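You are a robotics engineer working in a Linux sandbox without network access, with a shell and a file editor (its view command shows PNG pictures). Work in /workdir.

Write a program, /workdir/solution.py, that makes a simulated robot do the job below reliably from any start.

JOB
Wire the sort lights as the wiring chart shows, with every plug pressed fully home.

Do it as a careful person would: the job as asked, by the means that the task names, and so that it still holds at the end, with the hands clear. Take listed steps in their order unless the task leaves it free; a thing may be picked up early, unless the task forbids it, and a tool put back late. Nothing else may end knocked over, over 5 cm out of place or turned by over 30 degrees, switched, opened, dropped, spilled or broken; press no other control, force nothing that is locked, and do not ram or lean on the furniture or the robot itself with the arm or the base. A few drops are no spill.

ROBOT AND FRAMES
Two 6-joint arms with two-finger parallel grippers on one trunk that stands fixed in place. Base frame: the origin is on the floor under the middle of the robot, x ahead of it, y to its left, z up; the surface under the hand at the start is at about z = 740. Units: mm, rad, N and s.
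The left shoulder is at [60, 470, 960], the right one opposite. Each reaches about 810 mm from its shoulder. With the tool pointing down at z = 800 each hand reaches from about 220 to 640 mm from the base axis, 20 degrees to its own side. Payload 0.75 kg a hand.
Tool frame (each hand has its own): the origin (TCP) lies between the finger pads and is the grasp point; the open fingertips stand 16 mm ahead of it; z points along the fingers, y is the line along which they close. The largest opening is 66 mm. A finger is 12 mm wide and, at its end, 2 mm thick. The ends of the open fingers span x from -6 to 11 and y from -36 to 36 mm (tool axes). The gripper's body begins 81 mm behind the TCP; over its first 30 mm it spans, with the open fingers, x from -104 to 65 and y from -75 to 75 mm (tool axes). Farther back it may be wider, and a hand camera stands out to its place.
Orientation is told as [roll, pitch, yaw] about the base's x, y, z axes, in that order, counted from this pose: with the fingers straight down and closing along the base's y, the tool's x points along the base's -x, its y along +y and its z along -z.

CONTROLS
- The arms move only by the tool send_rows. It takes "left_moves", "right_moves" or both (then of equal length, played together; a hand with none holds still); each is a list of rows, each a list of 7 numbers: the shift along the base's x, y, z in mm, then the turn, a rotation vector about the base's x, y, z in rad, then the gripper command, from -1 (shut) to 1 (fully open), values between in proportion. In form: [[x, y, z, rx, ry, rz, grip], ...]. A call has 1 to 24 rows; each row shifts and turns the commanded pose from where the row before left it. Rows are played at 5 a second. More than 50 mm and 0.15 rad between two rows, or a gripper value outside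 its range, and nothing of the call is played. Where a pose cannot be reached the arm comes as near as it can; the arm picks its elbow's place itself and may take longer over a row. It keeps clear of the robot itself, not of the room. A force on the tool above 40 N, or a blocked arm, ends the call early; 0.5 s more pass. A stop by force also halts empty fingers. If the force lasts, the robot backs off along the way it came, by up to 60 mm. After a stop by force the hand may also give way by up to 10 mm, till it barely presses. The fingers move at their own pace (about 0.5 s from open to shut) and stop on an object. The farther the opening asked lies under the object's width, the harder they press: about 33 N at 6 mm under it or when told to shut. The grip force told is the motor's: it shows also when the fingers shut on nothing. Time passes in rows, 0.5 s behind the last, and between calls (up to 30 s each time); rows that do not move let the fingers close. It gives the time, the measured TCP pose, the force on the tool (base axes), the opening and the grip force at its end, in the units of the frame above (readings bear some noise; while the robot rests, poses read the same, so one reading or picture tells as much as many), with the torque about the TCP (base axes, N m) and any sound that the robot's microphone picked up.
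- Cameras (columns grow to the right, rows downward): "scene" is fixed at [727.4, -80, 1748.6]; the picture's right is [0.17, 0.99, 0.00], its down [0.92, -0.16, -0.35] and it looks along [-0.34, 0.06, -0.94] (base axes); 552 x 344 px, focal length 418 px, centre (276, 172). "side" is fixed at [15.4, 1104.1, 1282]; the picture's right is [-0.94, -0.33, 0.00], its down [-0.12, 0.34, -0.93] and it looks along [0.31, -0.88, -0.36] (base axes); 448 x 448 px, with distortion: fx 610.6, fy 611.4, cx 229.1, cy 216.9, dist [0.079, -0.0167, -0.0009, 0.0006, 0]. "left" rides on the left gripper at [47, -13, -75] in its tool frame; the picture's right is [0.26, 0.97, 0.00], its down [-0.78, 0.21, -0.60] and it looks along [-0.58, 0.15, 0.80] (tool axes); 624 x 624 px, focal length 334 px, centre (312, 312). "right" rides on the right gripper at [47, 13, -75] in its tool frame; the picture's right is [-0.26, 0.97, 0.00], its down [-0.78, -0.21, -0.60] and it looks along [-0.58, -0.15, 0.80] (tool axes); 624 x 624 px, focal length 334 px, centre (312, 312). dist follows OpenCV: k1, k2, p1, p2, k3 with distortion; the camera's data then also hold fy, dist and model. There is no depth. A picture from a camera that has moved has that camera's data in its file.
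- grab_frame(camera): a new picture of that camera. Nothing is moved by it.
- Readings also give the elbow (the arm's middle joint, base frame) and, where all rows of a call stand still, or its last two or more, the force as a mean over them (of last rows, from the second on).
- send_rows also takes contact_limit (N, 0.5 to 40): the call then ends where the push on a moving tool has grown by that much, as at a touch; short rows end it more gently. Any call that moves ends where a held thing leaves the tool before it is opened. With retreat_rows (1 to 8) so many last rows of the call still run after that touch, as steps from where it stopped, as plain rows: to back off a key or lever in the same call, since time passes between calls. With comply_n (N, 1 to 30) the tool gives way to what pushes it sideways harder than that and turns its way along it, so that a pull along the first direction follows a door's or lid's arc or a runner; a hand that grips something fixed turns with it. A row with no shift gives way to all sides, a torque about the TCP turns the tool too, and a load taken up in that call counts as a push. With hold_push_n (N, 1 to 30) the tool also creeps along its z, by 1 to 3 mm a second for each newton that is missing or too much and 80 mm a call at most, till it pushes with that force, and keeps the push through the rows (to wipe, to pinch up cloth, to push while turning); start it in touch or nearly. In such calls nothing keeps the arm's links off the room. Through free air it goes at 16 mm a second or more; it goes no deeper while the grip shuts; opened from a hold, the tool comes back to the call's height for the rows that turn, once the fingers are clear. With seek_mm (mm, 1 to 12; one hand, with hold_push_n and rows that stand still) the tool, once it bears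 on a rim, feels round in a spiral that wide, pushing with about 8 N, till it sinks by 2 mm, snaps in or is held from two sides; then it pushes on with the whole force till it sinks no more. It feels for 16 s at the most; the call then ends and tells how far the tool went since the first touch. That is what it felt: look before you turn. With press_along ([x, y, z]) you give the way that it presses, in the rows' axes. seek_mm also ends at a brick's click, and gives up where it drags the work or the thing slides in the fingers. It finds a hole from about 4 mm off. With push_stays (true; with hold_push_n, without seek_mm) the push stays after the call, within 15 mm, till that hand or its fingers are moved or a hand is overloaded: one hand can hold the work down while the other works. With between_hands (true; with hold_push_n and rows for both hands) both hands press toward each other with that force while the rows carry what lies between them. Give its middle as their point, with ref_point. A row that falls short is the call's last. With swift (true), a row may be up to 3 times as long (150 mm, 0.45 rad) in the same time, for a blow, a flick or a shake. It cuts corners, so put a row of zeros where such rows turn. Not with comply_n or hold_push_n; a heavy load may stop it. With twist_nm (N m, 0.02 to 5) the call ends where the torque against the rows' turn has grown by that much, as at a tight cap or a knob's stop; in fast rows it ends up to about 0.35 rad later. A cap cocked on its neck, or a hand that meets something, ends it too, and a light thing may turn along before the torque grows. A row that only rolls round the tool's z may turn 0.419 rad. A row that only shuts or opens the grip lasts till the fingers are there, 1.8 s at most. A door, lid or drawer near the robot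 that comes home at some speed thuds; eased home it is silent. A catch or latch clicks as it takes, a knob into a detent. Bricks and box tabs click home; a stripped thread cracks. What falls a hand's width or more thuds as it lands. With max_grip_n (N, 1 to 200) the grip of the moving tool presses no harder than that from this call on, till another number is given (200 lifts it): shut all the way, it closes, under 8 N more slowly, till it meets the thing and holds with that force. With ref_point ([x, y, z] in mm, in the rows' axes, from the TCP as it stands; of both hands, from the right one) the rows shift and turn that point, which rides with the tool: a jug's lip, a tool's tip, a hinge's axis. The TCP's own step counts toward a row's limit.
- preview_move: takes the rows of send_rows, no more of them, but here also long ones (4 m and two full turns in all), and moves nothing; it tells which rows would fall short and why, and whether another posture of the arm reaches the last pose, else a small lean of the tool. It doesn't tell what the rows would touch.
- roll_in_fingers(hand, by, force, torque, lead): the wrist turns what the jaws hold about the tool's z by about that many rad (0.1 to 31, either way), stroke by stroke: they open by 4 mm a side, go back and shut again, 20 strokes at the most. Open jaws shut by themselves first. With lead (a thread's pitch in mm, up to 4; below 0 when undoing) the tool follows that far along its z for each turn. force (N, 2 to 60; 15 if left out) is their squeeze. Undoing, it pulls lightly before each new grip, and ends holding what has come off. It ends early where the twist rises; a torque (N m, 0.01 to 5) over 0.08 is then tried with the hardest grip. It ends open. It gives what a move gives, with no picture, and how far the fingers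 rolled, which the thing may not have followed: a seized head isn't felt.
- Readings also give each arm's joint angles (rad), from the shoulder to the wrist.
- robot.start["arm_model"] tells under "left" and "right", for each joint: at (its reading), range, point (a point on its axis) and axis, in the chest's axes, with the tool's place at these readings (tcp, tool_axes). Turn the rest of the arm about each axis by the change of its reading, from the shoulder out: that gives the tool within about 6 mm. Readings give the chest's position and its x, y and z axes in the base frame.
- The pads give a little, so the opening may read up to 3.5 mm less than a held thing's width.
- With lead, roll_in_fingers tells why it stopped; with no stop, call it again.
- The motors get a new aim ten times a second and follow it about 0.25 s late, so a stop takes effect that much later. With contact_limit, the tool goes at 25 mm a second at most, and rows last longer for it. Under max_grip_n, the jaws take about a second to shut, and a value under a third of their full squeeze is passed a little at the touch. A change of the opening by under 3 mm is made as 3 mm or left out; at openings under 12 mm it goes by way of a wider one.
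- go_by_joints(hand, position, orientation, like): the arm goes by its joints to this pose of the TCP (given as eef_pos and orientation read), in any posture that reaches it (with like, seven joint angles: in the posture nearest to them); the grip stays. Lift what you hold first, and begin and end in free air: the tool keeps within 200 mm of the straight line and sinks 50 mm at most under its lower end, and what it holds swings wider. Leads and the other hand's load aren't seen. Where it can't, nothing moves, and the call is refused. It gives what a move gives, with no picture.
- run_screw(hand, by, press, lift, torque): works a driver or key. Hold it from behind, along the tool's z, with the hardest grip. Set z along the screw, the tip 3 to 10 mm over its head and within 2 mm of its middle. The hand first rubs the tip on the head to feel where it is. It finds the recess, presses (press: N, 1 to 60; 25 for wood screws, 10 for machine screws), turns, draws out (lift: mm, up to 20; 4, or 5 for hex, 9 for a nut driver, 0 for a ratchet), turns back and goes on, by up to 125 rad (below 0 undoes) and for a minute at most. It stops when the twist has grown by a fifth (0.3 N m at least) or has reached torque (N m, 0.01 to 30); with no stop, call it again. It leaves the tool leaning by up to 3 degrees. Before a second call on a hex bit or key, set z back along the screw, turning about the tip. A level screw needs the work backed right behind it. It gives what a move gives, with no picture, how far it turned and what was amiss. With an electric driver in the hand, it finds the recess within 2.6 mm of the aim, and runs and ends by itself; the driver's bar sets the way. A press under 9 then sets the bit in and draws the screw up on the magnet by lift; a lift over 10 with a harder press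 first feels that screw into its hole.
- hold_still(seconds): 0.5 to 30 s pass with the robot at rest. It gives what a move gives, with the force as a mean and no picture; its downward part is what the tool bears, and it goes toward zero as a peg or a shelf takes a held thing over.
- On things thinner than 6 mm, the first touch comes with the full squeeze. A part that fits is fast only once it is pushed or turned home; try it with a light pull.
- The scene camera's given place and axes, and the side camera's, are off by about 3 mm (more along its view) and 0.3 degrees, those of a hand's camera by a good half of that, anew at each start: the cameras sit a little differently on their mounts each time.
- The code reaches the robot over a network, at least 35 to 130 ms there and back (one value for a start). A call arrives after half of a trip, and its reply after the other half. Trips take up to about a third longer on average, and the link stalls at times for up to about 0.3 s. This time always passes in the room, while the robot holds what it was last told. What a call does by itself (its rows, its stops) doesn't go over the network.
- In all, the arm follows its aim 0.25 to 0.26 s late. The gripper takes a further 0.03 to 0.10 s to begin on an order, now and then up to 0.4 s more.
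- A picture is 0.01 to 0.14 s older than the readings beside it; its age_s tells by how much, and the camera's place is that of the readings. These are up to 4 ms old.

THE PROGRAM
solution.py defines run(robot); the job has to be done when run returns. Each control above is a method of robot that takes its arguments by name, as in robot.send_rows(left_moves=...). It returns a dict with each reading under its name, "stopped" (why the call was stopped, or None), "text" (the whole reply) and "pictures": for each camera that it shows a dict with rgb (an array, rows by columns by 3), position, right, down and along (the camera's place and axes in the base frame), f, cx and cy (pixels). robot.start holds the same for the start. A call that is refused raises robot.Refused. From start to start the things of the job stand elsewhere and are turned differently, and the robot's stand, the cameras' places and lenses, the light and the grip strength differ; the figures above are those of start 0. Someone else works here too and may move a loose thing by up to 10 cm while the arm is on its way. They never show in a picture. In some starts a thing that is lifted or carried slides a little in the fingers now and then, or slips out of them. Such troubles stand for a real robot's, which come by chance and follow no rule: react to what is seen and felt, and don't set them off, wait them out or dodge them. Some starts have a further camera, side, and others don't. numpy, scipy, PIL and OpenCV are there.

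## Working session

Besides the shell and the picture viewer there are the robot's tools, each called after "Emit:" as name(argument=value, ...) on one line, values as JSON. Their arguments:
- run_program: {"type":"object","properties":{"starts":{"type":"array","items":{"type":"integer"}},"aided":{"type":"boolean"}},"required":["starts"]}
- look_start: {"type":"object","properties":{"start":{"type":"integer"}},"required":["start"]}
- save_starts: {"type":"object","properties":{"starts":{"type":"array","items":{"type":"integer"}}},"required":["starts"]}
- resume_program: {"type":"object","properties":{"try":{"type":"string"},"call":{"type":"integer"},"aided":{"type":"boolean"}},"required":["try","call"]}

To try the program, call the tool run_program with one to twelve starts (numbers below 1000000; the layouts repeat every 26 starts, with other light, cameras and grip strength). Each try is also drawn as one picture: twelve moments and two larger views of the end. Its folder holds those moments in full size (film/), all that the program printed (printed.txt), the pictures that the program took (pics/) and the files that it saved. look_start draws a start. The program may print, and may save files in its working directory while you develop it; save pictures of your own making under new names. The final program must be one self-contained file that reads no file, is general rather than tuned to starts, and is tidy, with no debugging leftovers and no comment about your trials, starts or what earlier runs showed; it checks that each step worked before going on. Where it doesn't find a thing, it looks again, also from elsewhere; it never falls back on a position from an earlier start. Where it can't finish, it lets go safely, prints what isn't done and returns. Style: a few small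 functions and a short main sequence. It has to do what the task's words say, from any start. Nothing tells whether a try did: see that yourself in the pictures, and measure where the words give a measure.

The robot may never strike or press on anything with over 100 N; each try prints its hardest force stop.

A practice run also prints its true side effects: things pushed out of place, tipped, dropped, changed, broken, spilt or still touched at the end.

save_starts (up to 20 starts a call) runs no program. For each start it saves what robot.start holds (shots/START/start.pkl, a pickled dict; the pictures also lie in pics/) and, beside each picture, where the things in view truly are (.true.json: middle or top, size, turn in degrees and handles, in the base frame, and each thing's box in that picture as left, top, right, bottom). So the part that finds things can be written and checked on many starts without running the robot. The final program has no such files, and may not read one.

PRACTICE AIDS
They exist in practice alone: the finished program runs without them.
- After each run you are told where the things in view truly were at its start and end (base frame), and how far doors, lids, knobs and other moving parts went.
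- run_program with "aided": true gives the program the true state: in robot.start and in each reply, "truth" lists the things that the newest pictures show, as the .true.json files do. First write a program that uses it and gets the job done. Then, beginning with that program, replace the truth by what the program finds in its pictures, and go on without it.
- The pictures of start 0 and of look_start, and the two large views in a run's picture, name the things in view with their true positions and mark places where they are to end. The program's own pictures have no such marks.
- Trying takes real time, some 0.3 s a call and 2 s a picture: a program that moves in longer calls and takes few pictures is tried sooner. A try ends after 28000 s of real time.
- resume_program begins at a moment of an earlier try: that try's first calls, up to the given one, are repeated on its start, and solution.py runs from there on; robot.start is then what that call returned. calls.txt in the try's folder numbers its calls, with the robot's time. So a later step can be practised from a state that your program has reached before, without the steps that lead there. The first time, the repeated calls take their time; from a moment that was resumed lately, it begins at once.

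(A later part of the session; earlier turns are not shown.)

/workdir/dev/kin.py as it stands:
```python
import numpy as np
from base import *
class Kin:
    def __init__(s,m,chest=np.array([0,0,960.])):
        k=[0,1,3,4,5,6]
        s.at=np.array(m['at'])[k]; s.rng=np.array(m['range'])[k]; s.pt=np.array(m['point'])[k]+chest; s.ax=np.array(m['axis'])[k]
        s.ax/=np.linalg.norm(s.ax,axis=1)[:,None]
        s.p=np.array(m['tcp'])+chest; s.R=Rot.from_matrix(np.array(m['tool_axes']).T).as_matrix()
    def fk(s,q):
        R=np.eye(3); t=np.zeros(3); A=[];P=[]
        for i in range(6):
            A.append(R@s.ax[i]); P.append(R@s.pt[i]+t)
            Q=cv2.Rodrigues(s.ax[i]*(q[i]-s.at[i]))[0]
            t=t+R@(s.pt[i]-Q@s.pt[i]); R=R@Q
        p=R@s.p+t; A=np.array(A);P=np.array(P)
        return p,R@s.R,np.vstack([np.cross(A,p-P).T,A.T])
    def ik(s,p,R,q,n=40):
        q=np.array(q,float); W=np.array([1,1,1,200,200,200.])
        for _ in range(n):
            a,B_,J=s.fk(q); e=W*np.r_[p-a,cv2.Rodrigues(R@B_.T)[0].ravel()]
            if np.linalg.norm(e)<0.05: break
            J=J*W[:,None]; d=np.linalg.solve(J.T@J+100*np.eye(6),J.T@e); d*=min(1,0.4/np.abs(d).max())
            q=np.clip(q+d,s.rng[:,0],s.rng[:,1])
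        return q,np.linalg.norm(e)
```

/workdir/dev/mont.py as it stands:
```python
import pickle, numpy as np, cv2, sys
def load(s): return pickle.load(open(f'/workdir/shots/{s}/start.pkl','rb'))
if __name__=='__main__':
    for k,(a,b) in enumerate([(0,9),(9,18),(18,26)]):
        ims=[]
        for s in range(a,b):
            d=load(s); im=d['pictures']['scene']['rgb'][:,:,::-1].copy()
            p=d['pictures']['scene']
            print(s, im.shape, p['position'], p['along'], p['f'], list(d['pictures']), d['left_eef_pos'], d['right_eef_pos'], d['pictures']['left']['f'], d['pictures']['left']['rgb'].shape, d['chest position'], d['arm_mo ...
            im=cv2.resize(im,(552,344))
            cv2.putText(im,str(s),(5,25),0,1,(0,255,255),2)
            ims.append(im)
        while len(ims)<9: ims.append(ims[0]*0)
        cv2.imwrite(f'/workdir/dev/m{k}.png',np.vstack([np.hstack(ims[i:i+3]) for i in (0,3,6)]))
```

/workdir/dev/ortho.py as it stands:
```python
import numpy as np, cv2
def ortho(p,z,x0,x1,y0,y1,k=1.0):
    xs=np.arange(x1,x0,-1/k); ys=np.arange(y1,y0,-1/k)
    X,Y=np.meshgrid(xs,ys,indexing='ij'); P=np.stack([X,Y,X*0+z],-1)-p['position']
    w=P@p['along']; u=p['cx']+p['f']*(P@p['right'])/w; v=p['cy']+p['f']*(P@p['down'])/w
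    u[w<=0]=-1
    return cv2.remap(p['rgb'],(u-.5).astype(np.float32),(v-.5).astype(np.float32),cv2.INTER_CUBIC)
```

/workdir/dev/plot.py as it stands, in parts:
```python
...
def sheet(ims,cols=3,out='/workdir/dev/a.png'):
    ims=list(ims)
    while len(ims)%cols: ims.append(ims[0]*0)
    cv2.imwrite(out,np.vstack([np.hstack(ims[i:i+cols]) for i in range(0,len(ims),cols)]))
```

```bash
cd /workdir/dev; python3 - <<'E'
from exp import *; from mont import load
np.set_printoptions(precision=3,suppress=True,linewidth=200)
for s in range(0,26,4):
  d=load(s)
  for h in ('left','right'):
    p=d['pictures'][h]; R=ori(d[h+'_orientation']); print(s,h,(np.array(p['position'])-d[h+'_eef_pos'])@R,np.degrees(lg(R.T@np.c_[p['right'],p['down'],p['along']])),p['f'],p['cx'],p['cy'],p['rgb'].shape)
print(p['right'],p['position'])
E
cat > w_arm.py <<'E'
import cv2
import numpy as np
from scipy.spatial.transform import Rotation

X, Y, Z = np.eye(3)
DOWN = np.diag([-1.0, 1.0, -1.0])
UPPER_ARM, FOREARM, HAND = np.array([59.55, 0.0, 300.0]), 300.0, 199.7
LIMITS = np.array([[-3.05, -1.81, 0.04, -3.05, -1.83, -3.05], [3.05, 1.22, 3.10, 3.05, 2.19, 3.05]])
STIFFNESS = np.array([175, 200, 300, 40, 80, 16.0])
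LEAD_LOW = np.array([-0.002, -0.044, -0.012, -0.004, -0.002, -0.005])
LEAD_HIGH = np.array([0.002, -0.006, 0.003, 0.003, 0.006, 0.003])


def rot(v):
    return cv2.Rodrigues(np.asarray(v, float))[0]


def turn_of(R):
    return Rotation.from_matrix(R).as_rotvec()


def unit(v):
    return v / np.linalg.norm(v)


def tool_axes(yaw=0.0, tilt=0.0, roll=0.0):
    """Fingers down, leant forward by tilt, turned by yaw and rolled about themselves (degrees)."""
    yaw, tilt, roll = np.radians([yaw, tilt, roll])
    return rot(yaw * Z) @ rot(-tilt * Y) @ DOWN @ rot(roll * Z)


def forward(sign, q):
    """Tool place, tool axes and Jacobian of an arm; sign is -1 for the left one."""
    R, at, axes, points = np.eye(3), np.array([60.0, -470.0 * sign, 960.0]), [], []
    for angle, axis, link in zip(q, (sign * Z, Y, Y, sign * Z, Y, sign * Z), (0 * Z, UPPER_ARM, FOREARM * Z, 0 * Z, 0 * Z, HAND * Z)):
        axes.append(R @ axis)
        points.append(at)
        R = R @ rot(axis * angle)
        at = at + R @ link
    return at, R, np.vstack([np.cross(axes, at - np.array(points)).T, np.transpose(axes)])


def inverse(sign, p, R):
    """The two elbow-up postures for a tool pose, or none if it is out of reach."""
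    w = p - HAND * R[:, 2] - [60.0, -470.0 * sign, 960.0]
    upper, reach = np.linalg.norm(UPPER_ARM), np.linalg.norm(w)
    bend = (reach ** 2 - upper ** 2 - FOREARM ** 2) / (2 * upper * FOREARM)
    if abs(bend) > 0.985:
        return []
    bend, slant, heading = np.arccos(bend), np.arctan2(UPPER_ARM[0], UPPER_ARM[2]), np.arctan2(w[1], w[0])
    q2 = np.arctan2(np.hypot(w[0], w[1]), w[2]) - np.arctan2(FOREARM * np.sin(bend), upper + FOREARM * np.cos(bend)) - slant
    M = (rot(heading * Z) @ rot((q2 + bend + slant) * Y)).T @ R
    return [np.array([sign * heading, q2, bend + slant, sign * np.arctan2(k * M[1, 2], k * M[0, 2]),
                      k * np.arccos(np.clip(M[2, 2], -1, 1)), sign * np.arctan2(k * M[2, 1], -k * M[2, 0])]) for k in (1, -1)]


class Arm:
    def __init__(self, robot, side):
        self.robot, self.side, self.sign = robot, side, -1 if side == 'left' else 1
        self.offsets = np.zeros(6)
        self.grip = 1.0
        self.take(robot.start)
        self.aim = self.q

    def take(self, reply):
        self.reply = reply
        self.q = np.delete(reply[self.side + '_joint angles'], 2)
        self.opening = reply[self.side + '_opening']
        return reply

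    def pose(self):
        p, R, _ = forward(self.sign, self.q + self.offsets)
        return p + self.reply[self.side + '_eef_pos'] - forward(self.sign, self.q)[0], R

    def postures(self, p, R):
        found = [q - self.offsets for q in inverse(self.sign, np.asarray(p, float), R)]
        return [q for q in found if np.all((q > LIMITS[0] + 0.05) & (q < LIMITS[1] - 0.05))]

    def solve(self, p, R, near=None):
        near = self.q if near is None else near
        return min(self.postures(p, R), key=lambda q: np.abs(q - near).sum())

    def jump(self, q):
        p, R, _ = forward(self.sign, q)
        self.take(self.robot.go_by_joints(hand=self.side, position=p.tolist(), like=np.insert(q, 2, 0).tolist(),
                                          orientation=Rotation.from_matrix(R @ DOWN).as_euler('xyz').tolist()))
        self.aim = q

    def play(self, aims, **options):
        for i in range(0, len(aims), 24):
            poses = [forward(self.sign, q) for q in [self.aim, *aims[i:i + 24]]]
            rows = [[*(b[0] - a[0]).tolist(), *turn_of(b[1] @ a[1].T).tolist(), self.grip] for a, b in zip(poses, poses[1:])]
            self.take(self.robot.send_rows(**{self.side + '_moves': rows}, **options))
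            self.aim = aims[i:i + 24][-1]
            if self.reply['stopped']:
                break

    def follow(self, path):
        aims, lead = [], np.clip(self.aim - self.q, LEAD_LOW, LEAD_HIGH)
        for a, b in zip([self.q, *path], path):
            lead = np.where(b - a > 2e-4, LEAD_HIGH, np.where(b - a < -2e-4, LEAD_LOW, lead))
            aims.append(b + lead)
        self.play(aims)

    def line(self, p, R, step=20.0):
        a, A = self.pose()
        shift, turn, path = p - a, turn_of(R @ A.T), [self.q]
        count = int(max(np.linalg.norm(shift) / step, np.linalg.norm(turn) / 0.08)) + 1
        for t in np.arange(1, count + 1) / count:
            path.append(self.solve(a + t * shift, rot(t * turn) @ A, path[-1]))
        self.follow(path[1:])

    def nudge(self, p, R):
        a, A = self.pose()
        J = forward(self.sign, self.q)[2] * np.array([1, 1, 0.5, 60, 60, 60])[:, None]
        error = np.r_[p - a, turn_of(R @ A.T)] * [1, 1, 0.5, 60, 60, 60]
        need = np.linalg.solve(J.T @ J + 300 * np.eye(6), J.T @ error)
        lead = self.aim - self.q
        edge = np.where(need > 0, np.maximum(lead, LEAD_HIGH - 0.002), np.minimum(lead, LEAD_LOW + 0.002))
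        self.play([np.where(np.abs(need) > [0.0007, 0.002, 0.002, 0.003, 0.002, 0.004], self.q + need + edge, self.aim + 0.5 * need)])
E
cat > ../solution.py <<'E'
import sys; sys.path.insert(0,'/workdir/dev')
from w_arm import *
import pickle
np.set_printoptions(precision=1,suppress=True,linewidth=200)
def run(robot):
    f=open('log.txt','w')
    L=Arm(robot,'left'); L.grip=-1.; L.offsets=np.radians([-0.71,0.06,0.25,2.44,1.26,1.24])
    L.jump(L.q+[0,-.03,0,0,0,0]); R=tool_axes(0,65)
    for dx,dy in [(0,0),(1,0),(2,0),(3,0),(-1,0),(-2,0),(-3,0),(0,1),(0,2),(0,-1),(0,-2)]:
        t=np.array([541+dx,90.5+dy,817.]); L.line(t+[0,0,10],R,5); L.line(t+[0,0,2],R,3)
        for i in range(8):
            p=L.pose()[0]; print('   ',p-t,file=f)
            if np.linalg.norm((p-t)[:2])<.5 and p[2]-t[2]<1: break
            L.nudge(np.r_[t[:2],min(t[2],p[2])],R)
        a=L.pose()[0]; out=[]
        for k in range(4):
            L.nudge(np.r_[t[:2],L.pose()[0][2]-2],R); out.append(L.pose()[0]-t)
        print(dx,dy,i,a-t,'->',*out,L.reply['left_force'],flush=True)
        robot.grab_frame(camera='left')
        L.line(L.pose()[0]+[0,0,14],R,4)
E
```

```text
0 left [ 48.56  -11.966 -75.854] [-31.016 -23.99   72.397] 333.5 312.0 312.0 (624, 624, 3)
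0 right [ 47.968  13.754 -77.27 ] [-25.568 -33.417 100.724] 333.5 312.0 312.0 (624, 624, 3)
4 left [ 48.515 -11.972 -75.96 ] [-31.217 -23.899  72.49 ] 333.5 312.0 312.0 (624, 624, 3)
4 right [ 48.284  13.701 -76.944] [-25.664 -33.26  100.762] 333.5 312.0 312.0 (624, 624, 3)
8 left [ 48.495 -12.065 -75.926] [-31.159 -23.994  72.448] 333.5 312.0 312.0 (624, 624, 3)
8 right [ 47.889  13.683 -76.542] [-25.745 -33.405 100.831] 333.5 312.0 312.0 (624, 624, 3)
12 left [ 48.51  -12.108 -76.474] [-31.167 -24.015  72.385] 333.5 312.0 312.0 (624, 624, 3)
12 right [ 47.991  13.58  -76.74 ] [-25.65  -33.464 100.723] 333.5 312.0 312.0 (624, 624, 3)
16 left [ 48.164 -11.719 -76.182] [-31.228 -23.922  72.369] 333.5 312.0 312.0 (624, 624, 3)
16 right [ 47.836  13.681 -76.637] [-25.772 -33.312 100.717] 333.5 312.0 312.0 (624, 624, 3)
20 left [ 48.632 -11.989 -76.011] [-31.1   -23.999  72.482] 333.5 312.0 312.0 (624, 624, 3)
20 right [ 47.971  13.862 -76.923] [-25.672 -33.306 100.767] 333.5 312.0 312.0 (624, 624, 3)
24 left [ 48.64  -12.067 -76.156] [-31.317 -23.938  72.421] 333.5 312.0 312.0 (624, 624, 3)
24 right [ 47.855  13.751 -76.818] [-25.669 -33.241 100.894] 333.5 312.0 312.0 (624, 624, 3)
[ 0.255  0.967 -0.011] [ 279.2 -122.7 1135.1]
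```

Emit:
resume_program(try="013_start0", call=23)

```text
start 0: the program ran to its end; ended at 122 s after 116 calls; force stops 0; side effects: light lead3 b is still touched; picture: runs/016_start0/film.png
truly, at the start (base frame, mm): power lead middle [345.0, 251.0, 743.0]; power plug middle [450.0, 263.0, 746.0], turned -98.0 degrees; power plug middle [443.0, 211.0, 746.0], turned -98.0 degrees; scanner lead middle [327.0, -27.0, 743.0]; scanner plug middle [425.0, 13.0, 746.0], turned -82.0 degrees; scanner plug middle [432.0, -39.0, 746.0], turned -82.0 degrees; link lead middle [302.0, 339.0, 743.0]; link plug middle [408.0, 353.0, 747.0], turned -96.0 degrees; link plug middle [403.0, 302.0, 747.0], turned -96.0 degrees; link lead middle [323.0, 94.0, 743.0]; link plug middle [420.0, 139.0, 747.0], turned -79.0 degrees; link plug middle [430.0, 88.0, 747.0], turned -79.0 degrees; link lead middle [288.0, -156.0, 745.0]; link plug middle [379.0, -95.0, 747.0], turned -70.0 degrees; link plug middle [395.0, -153.0, 750.0], turned -72.0 degrees; link lead middle [366.0, -184.0, 743.0]
truly, at the end (base frame, mm): power lead middle [345.0, 251.0, 743.0]; power plug middle [450.0, 263.0, 746.0], turned -98.0 degrees; power plug middle [443.0, 211.0, 746.0], turned -98.0 degrees; scanner lead middle [327.0, -27.0, 743.0]; scanner plug middle [425.0, 13.0, 746.0], turned -82.0 degrees; scanner plug middle [432.0, -39.0, 746.0], turned -82.0 degrees; link lead middle [302.0, 339.0, 743.0]; link plug middle [408.0, 353.0, 747.0], turned -96.0 degrees; link plug middle [403.0, 302.0, 747.0], turned -96.0 degrees; link lead middle [553.0, 25.0, 814.0]; link plug middle [445.0, 76.0, 753.0], turned 65.0 degrees; link plug middle [553.0, 92.0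, 816.0], turned 90.0 degrees; link lead middle [288.0, -156.0, 745.0]; link plug middle [379.0, -95.0, 747.0], turned -70.0 degrees; link plug middle [395.0, -153.0, 750.0], turned -72.0 degrees; link lead middle [366.0, -184.0, 743.0]
0 0 7 [-0.4  1.2 -3.5] -> [ 0.   0.8 -4.6] [ 0.1  0.4 -5.1] [ 0.2  0.4 -5.1] [ 0.2  0.2 -5.8] [-14.4, 13.1, 12.4]
1 0 0 [0.1 0.  0.3] -> [ 0.6  0.3 -0.3] [ 0.3  0.7 -3.6] [ 0.4  0.3 -3.9] [ 0.6  0.3 -4. ] [-7.5, 5.9, 8.1]
2 0 1 [-0.3  0.2 -0.6] -> [ 0.1 -0.1 -2.6] [ 0.4  0.2 -3.3] [ 0.5  0.1 -3.5] [ 0.6 -0.1 -3.5] [-4.7, 0.8, 8.8]
3 0 2 [-0.3 -0.3 -1.5] -> [-0.4 -0.  -2.4] [-0.8  0.2 -3.7] [-0.5  0.2 -3.8] [ 0.8  0.  -3.9] [-16.0, 14.3, 12.7]
-1 0 3 [ 0.  -0.4 -0.2] -> [-0.4 -0.1 -2.4] [-0.3  0.1 -2.3] [ 0.6 -0.5 -2.4] [ 1.3 -0.1 -3.2] [-2.1, 4.0, 5.9]
-2 0 1 [0.  0.  0.1] -> [ 0.9 -0.2 -0.9] [ 0.6  0.9 -2.2] [ 0.7  0.9 -2.3] [ 0.7  0.9 -2.3] [-3.9, 6.6, 5.5]
-3 0 6 [-0.1  0.5 -2. ] -> [-0.   0.5 -2. ] [ 0.7 -0.6 -2.1] [ 0.8 -0.6 -2.1] [ 0.6 -0.6 -2.1] [-4.2, 7.3, 6.3]
0 1 1 [-0.1 -0.1 -0. ] -> [-0.1 -0.1 -1.1] [-0.3  0.3 -2.5] [ 0.9 -0.6 -3.6] [ 1.2  0.2 -3.8] [2.6, -2.9, 3.9]
0 2 3 [ 0.1 -0.1 -2.6] -> [ 0.   0.1 -2.5] [-0.1  0.1 -2.5] [ 0.3 -0.5 -2.7] [ 0.4 -0.4 -2.9] [-1.8, 3.3, 5.9]
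0 -1 1 [ 0.2 -0.3 -0.4] -> [ 0.6 -0.2 -2. ] [ 0.7 -0.2 -2. ] [ 0.7 -0.5 -2.2] [ 0.8 -0.5 -2.2] [3.3, -3.3, 6.3]
0 -2 1 [-0.3 -0.2 -0.8] -> [ 0.1 -0.5 -2.1] [ 0.6 -0.9 -2.3] [ 0.5 -1.  -2.3] [ 0.3 -0.7 -2.3] [4.9, -4.3, 6.6]
```

```bash
cd /workdir; python3 dev/v.py -c 4 -s 400 -r 230,100,430,300 016 1-300; head -30 runs/016_start0/log.txt
```

```text
    [-0.6  1.2  0.6]
    [ 0.6  0.1 -0.2]
    [-0.4 -0.6 -1.9]
    [-1.2  0.3 -2.8]
    [-0.9 -0.1 -2.4]
    [ 0.4 -0.3 -2.2]
    [ 0.5 -0.3 -2.2]
    [-0.5  0.6 -3.4]
    [0.1 0.  0.3]
    [-0.4  0.5  1. ]
    [-0.3  0.2 -0.6]
    [-0.9  0.3  0.3]
    [ 0.3 -1.1 -0.1]
    [-0.3 -0.3 -1.5]
    [-0.1  1.1  0.7]
    [0.2 0.6 0.9]
    [ 0.9 -1.   0.6]
    [ 0.  -0.4 -0.2]
    [-1.5 -0.1  1.4]
    [0.  0.  0.1]
    [0.2 0.3 2.2]
    [-0.1  0.9 -1. ]
    [ 0.7  0.1 -1.2]
    [-0.1  0.6 -2. ]
    [-0.1  0.5 -2. ]
    [-0.1  0.6 -2. ]
    [-0.1  0.5 -2. ]
    [-0.7  0.4  0.6]
    [-0.1 -0.1 -0. ]
    [-1.7  0.   1.6]
```

View /workdir/dev/a.png

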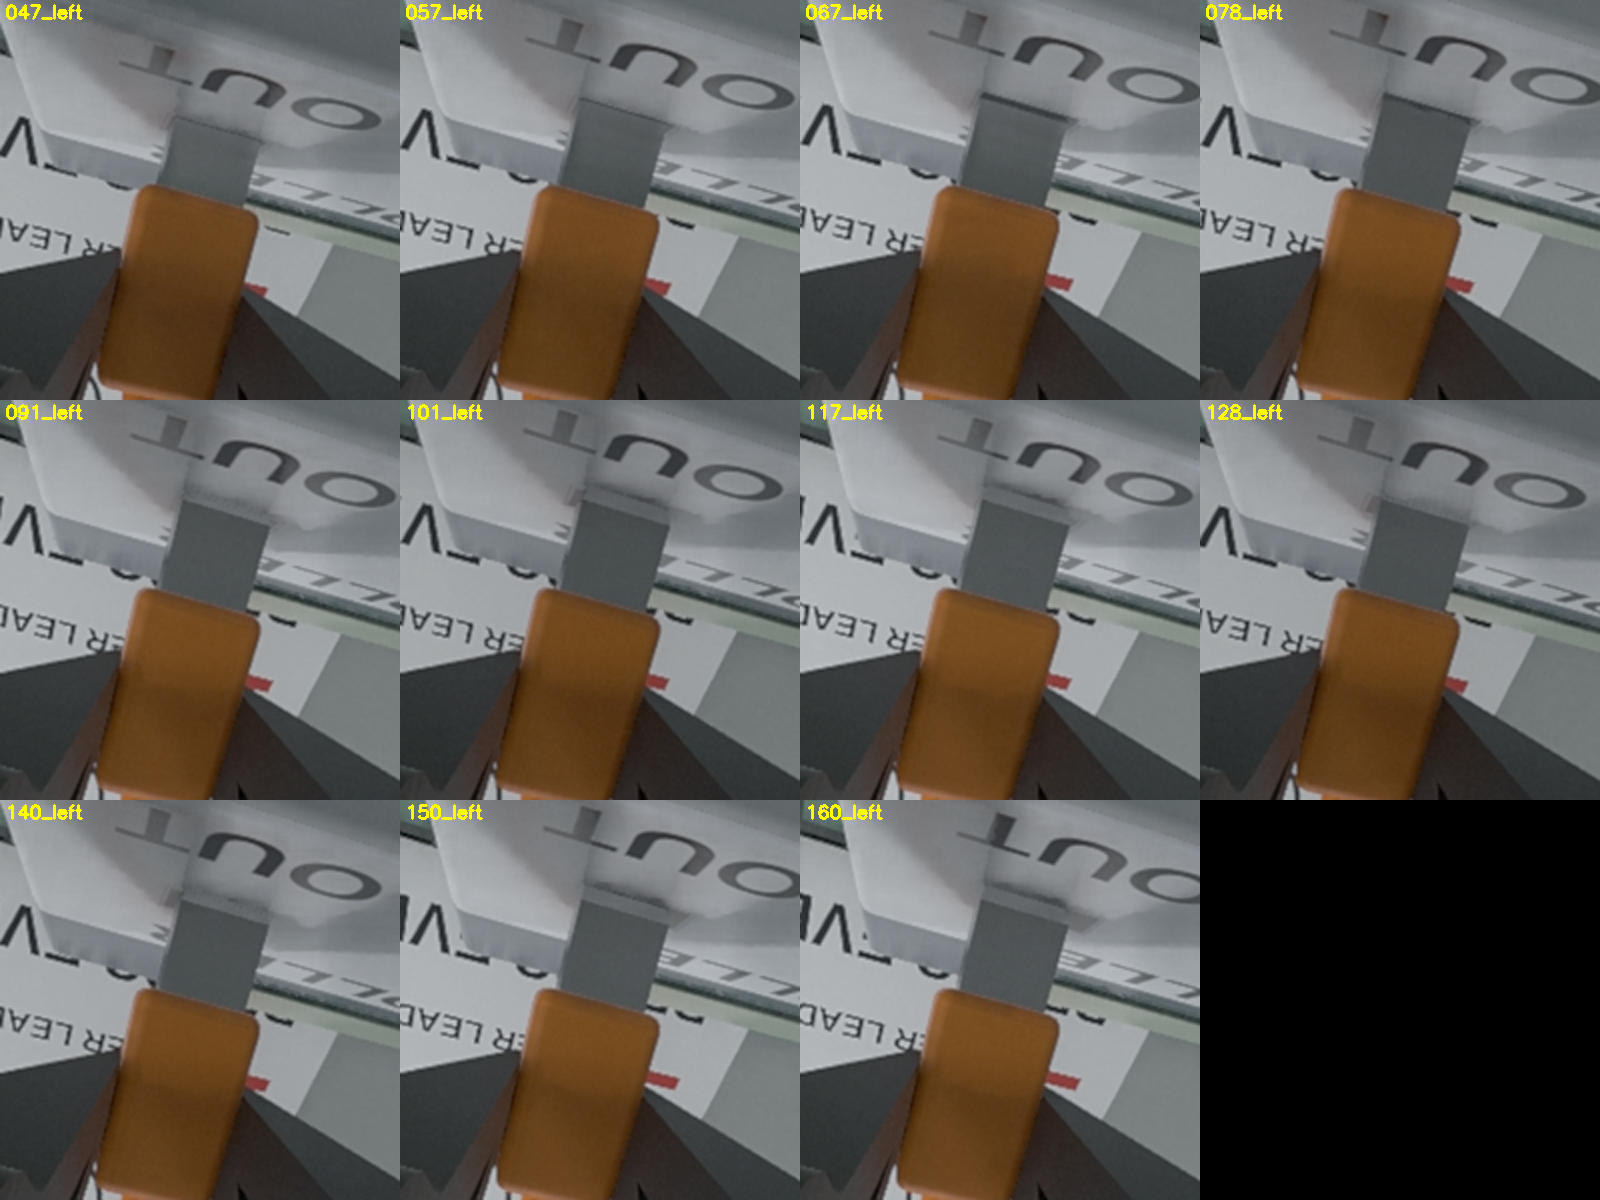

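```bash
cd /workdir/dev; cat >> w_arm.py <<'E'

    def push(self, point, force):
        """Aim the joints so that the hand bears straight down on point with this force."""
        p, _, J = forward(self.sign, self.q + self.offsets)
        way = np.linalg.lstsq(J, np.r_[-Z, 0 * Z], rcond=1e-4)[0]
        edge = (LEAD_LOW + LEAD_HIGH) / 2 + (LEAD_HIGH - LEAD_LOW) / 2 * np.tanh(way / 5e-4)
        aim = self.q + edge + J.T @ np.r_[-force * Z, np.cross(point - p, -force * Z)] / 1000 / STIFFNESS
        self.play([(self.aim + aim) / 2, aim])
E
cat > ../solution.py <<'E'
import sys; sys.path.insert(0,'/workdir/dev')
from w_arm import *
import pickle
np.set_printoptions(precision=1,suppress=True,linewidth=200)
def run(robot):
    L=Arm(robot,'left'); L.grip=-1.; L.offsets=np.radians([-0.71,0.06,0.25,2.44,1.26,1.24])
    L.jump(L.q+[0,-.03,0,0,0,0]); R=tool_axes(0,65)
    t=np.array([542.7,90.5,817.]); L.line(t+[0,0,10],R,5); L.line(t+[0,0,2],R,3)
    for i in range(8):
        p=L.pose()[0]
        if np.linalg.norm((p-t)[:2])<.6 and p[2]-t[2]<1: break
        L.nudge(np.r_[t[:2],min(t[2],p[2])],R)
    for k in range(2): L.nudge(np.r_[t[:2],L.pose()[0][2]-2],R)
    for f in (2,4,6,8,10,13,16,19,22,25,28,31):
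        p,A=L.pose(); L.push(p+[8,0,0],f); r=L.reply
        print(f,L.pose()[0]-t,np.degrees(turn_of(L.pose()[1]@R.T)),r['left_force'],r['stopped'],[l for l in r['text'].split('\n') if not l.startswith(('left','right','chest','time','stops'))])
        if f in(6,13,19,25,31): robot.grab_frame(camera='left')
        if r['stopped']: break
E
```

```text
(no output)
```

Emit:
resume_program(try="013_start0", call=23)

```text
start 0: the program ran to its end; ended at 47 s after 24 calls; force stops 0; side effects: light lead3 b is still touched; picture: runs/017_start0/film.png
truly, at the start (base frame, mm): power lead middle [345.0, 251.0, 743.0]; power plug middle [450.0, 263.0, 746.0], turned -98.0 degrees; power plug middle [443.0, 211.0, 746.0], turned -98.0 degrees; scanner lead middle [327.0, -27.0, 743.0]; scanner plug middle [425.0, 13.0, 746.0], turned -82.0 degrees; scanner plug middle [432.0, -39.0, 746.0], turned -82.0 degrees; link lead middle [302.0, 339.0, 743.0]; link plug middle [408.0, 353.0, 747.0], turned -96.0 degrees; link plug middle [403.0, 302.0, 747.0], turned -96.0 degrees; link lead middle [323.0, 94.0, 743.0]; link plug middle [420.0, 139.0, 747.0], turned -79.0 degrees; link plug middle [430.0, 88.0, 747.0], turned -79.0 degrees; link lead middle [288.0, -156.0, 745.0]; link plug middle [379.0, -95.0, 747.0], turned -70.0 degrees; link plug middle [395.0, -153.0, 750.0], turned -72.0 degrees; link lead middle [366.0, -184.0, 743.0]
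truly, at the end (base frame, mm): power lead middle [345.0, 251.0, 743.0]; power plug middle [450.0, 263.0, 746.0], turned -98.0 degrees; power plug middle [443.0, 211.0, 746.0], turned -98.0 degrees; scanner lead middle [327.0, -27.0, 743.0]; scanner plug middle [425.0, 13.0, 746.0], turned -82.0 degrees; scanner plug middle [432.0, -39.0, 746.0], turned -82.0 degrees; link lead middle [302.0, 339.0, 743.0]; link plug middle [408.0, 353.0, 747.0], turned -96.0 degrees; link plug middle [403.0, 302.0, 747.0], turned -96.0 degrees; link lead middle [551.0, 25.0, 807.0]; link plug middle [445.0, 76.0, 753.0], turned 65.0 degrees; link plug middle [555.0, 92.0, 793.0], turned 90.0 degrees; link lead middle [288.0, -156.0, 745.0]; link plug middle [379.0, -95.0, 747.0], turned -70.0 degrees; link plug middle [395.0, -153.0, 750.0], turned -72.0 degrees; link lead middle [366.0, -184.0, 743.0]
2 [-0.2 -0.4 -2.9] [ 0.3 -0.1  0.1] [-7.0, 6.1, 7.9] None []
4 [-0.3 -0.4 -2.9] [ 0.3 -0.1  0.1] [-4.3, 4.6, 8.8] None []
6 [-0.3 -0.4 -2.9] [ 0.3 -0.1  0.1] [-3.1, 1.9, 11.3] None []
8 [-1.1  0.8 -7.5] [0.2 0.5 0.4] [2.8, 0.0, 6.5] None []
10 [-1.   0.8 -9.1] [0.1 0.6 0.4] [1.4, 1.0, 11.9] None []
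13 [ -1.2   1.1 -10.2] [-0.3  0.9  0.6] [2.1, 1.4, 15.9] None []
16 [ -1.    1.2 -11. ] [-0.6  1.2  0.7] [-0.7, 2.5, 21.4] None []
19 [ -1.4   1.3 -14.5] [-1.   2.1  0.8] [-0.5, 3.8, 20.7] None ['heard: snap']
22 [ -1.2   1.1 -14.8] [-0.9  2.4  0.7] [-4.4, 4.9, 30.4] None []
25 [ -1.5   1.  -15.1] [-0.9  2.5  0.8] [-0.9, 2.4, 31.5] None []
28 [ -1.7   0.7 -16. ] [-0.8  2.8  0.8] [-2.4, 3.5, 37.1] None []
31 [ -1.8   1.  -17.3] [-0.9  3.4  0.7] [-1.7, 3.4, 40.0] None []
```

```bash
cd /workdir; python3 dev/v.py -c 5 -s 360 -r 210,90,450,330 017 1-300
```

```text
(no output)
```

View /workdir/dev/a.png

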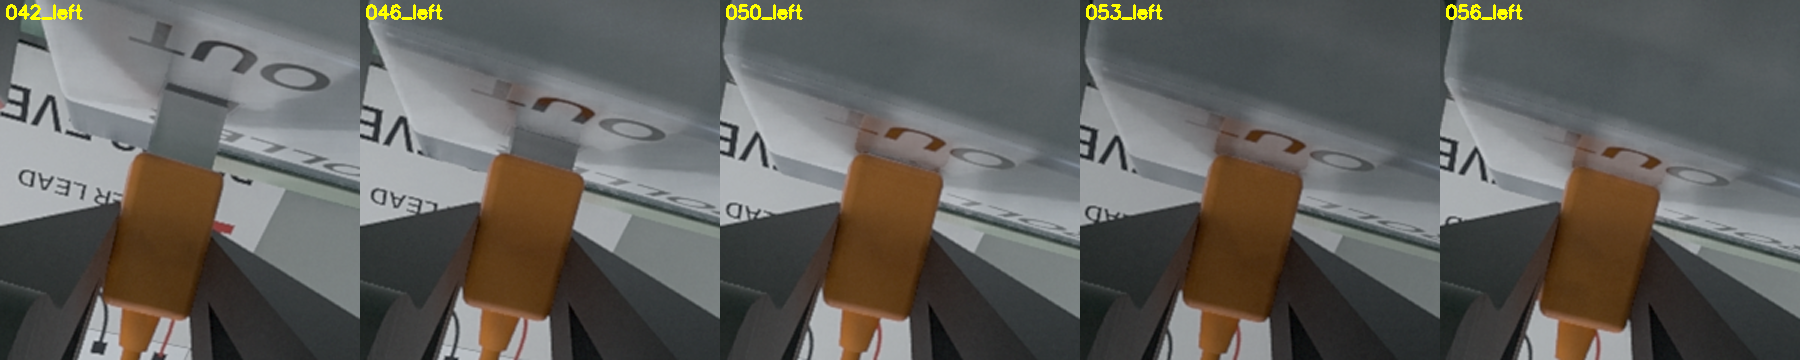

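```bash
cd /workdir/dev; python3 - <<'E'
from mont import load; import cv2,numpy as np; from plot import sheet
ims=[]
for s in range(24):
    im=load(s)['pictures']['left' if s%2 else 'right']['rgb'][:420,:,::-1]; im=cv2.resize(im,(312,210),interpolation=cv2.INTER_AREA); cv2.putText(im,str(s),(3,15),0,.5,(0,255,255)); ims.append(im)
sheet(ims,6)
E
```

```text
(no output)
```

View /workdir/dev/a.png

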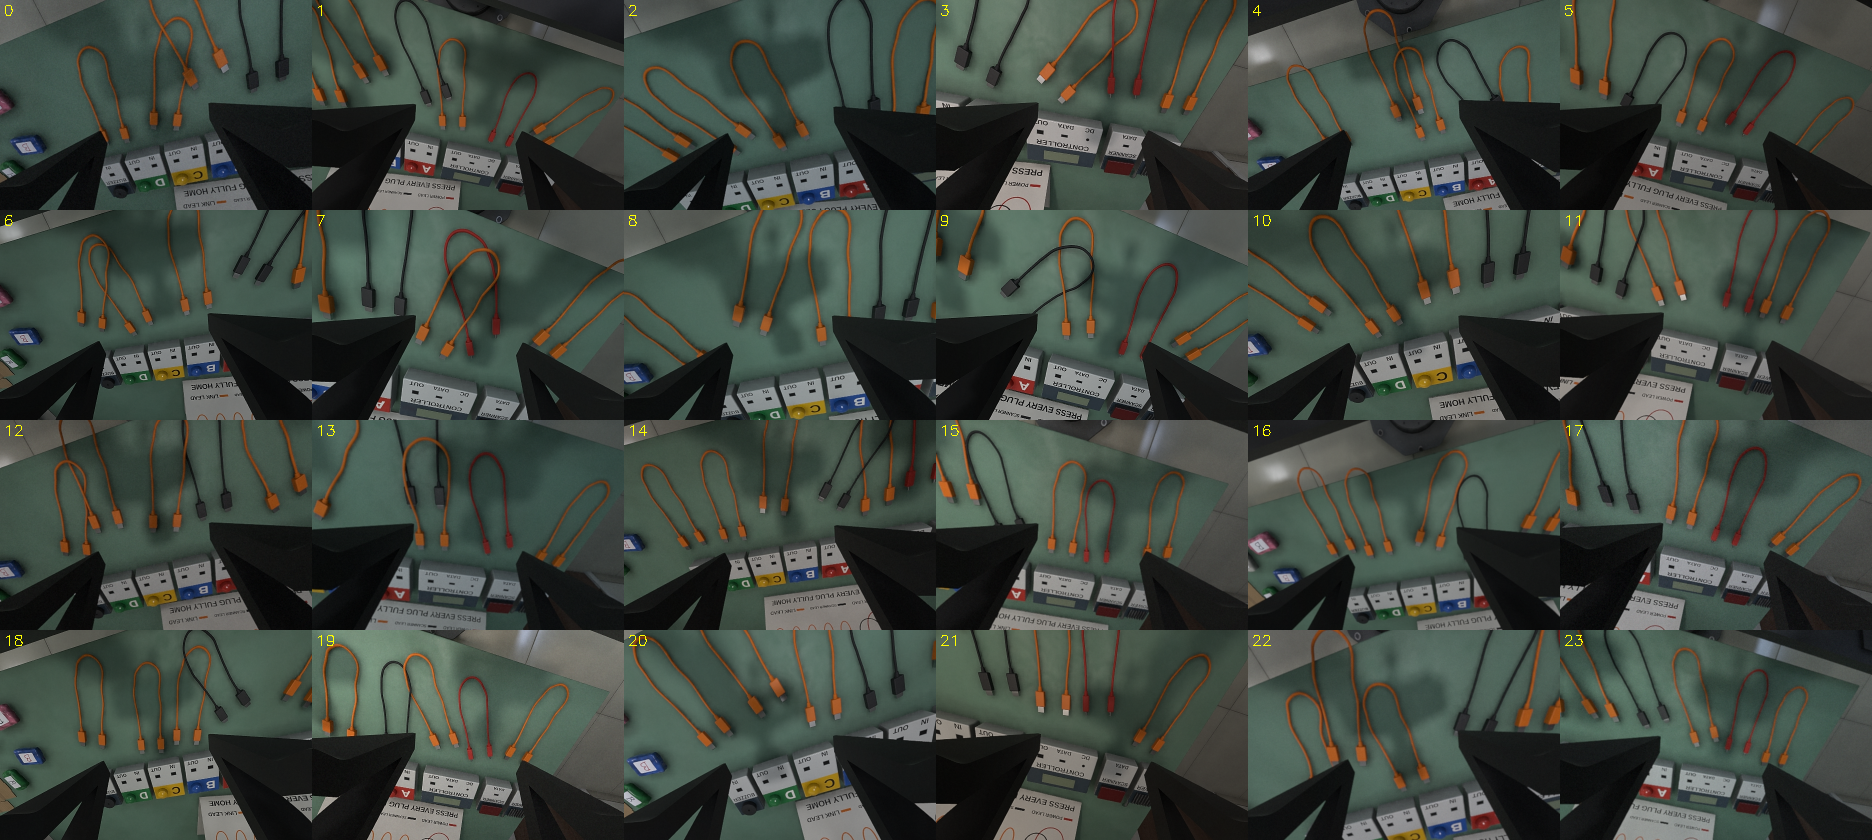

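```bash
cd /workdir/dev; python3 - <<'E'
from rowfit0 import *
P,V=pickle.load(open('ba.pkl','rb')); print({k:round(float(v),2) for k,v in P.items()})
ims=[]
for p,c2,R2,c,R in V:
    q=dict(p,position=c2,right=R2[:,0],down=R2[:,1],along=R2[:,2]); ims.append(ortho(q,0,-45,95,-580,280,2.2).astype(float))
im=np.max(ims,0).astype(np.uint8)[:,:,::-1]
import glob
A=[cv2.imread(f) for f in (sorted(glob.glob('../runs/013*/pics/000_left.png'))[0],'../runs/013_start0/pics/005_left.png','../runs/013_start0/pics/031_left.png')]
A=[(255*(a/255.)**.6).astype(np.uint8) for a in A]
for a in A:
    for v in range(0,624,100): cv2.line(a,(v,0),(v,624),(0,255,255)); cv2.line(a,(0,v),(624,v),(0,255,255))
B=np.hstack(A); cv2.imwrite('a.png',np.vstack([im[:,:B.shape[1]],B]))
E
```

```text
{'front': -30.33, 'band': 34.12, 'back': 2740.3, 'yP': 231.72, 'wP': 70.34, 'yS': 140.54, 'wS': 80.8, 'wC': 158.25, 'yA': -143.94, 'pitch': 98.83, 'wL': 88.22, 'yZ': -530.0, 'wZ': 65.97, 'dC': 50.98, 'dL': 22.2, 'lw': 13.28, 'lh': 9.23, 'uw': 13.41, 'uh': 5.83, 'r': 3.3, 'lcdw': 81.37, 'lcd0': 45.98, 'lcd1': 71.29}
```

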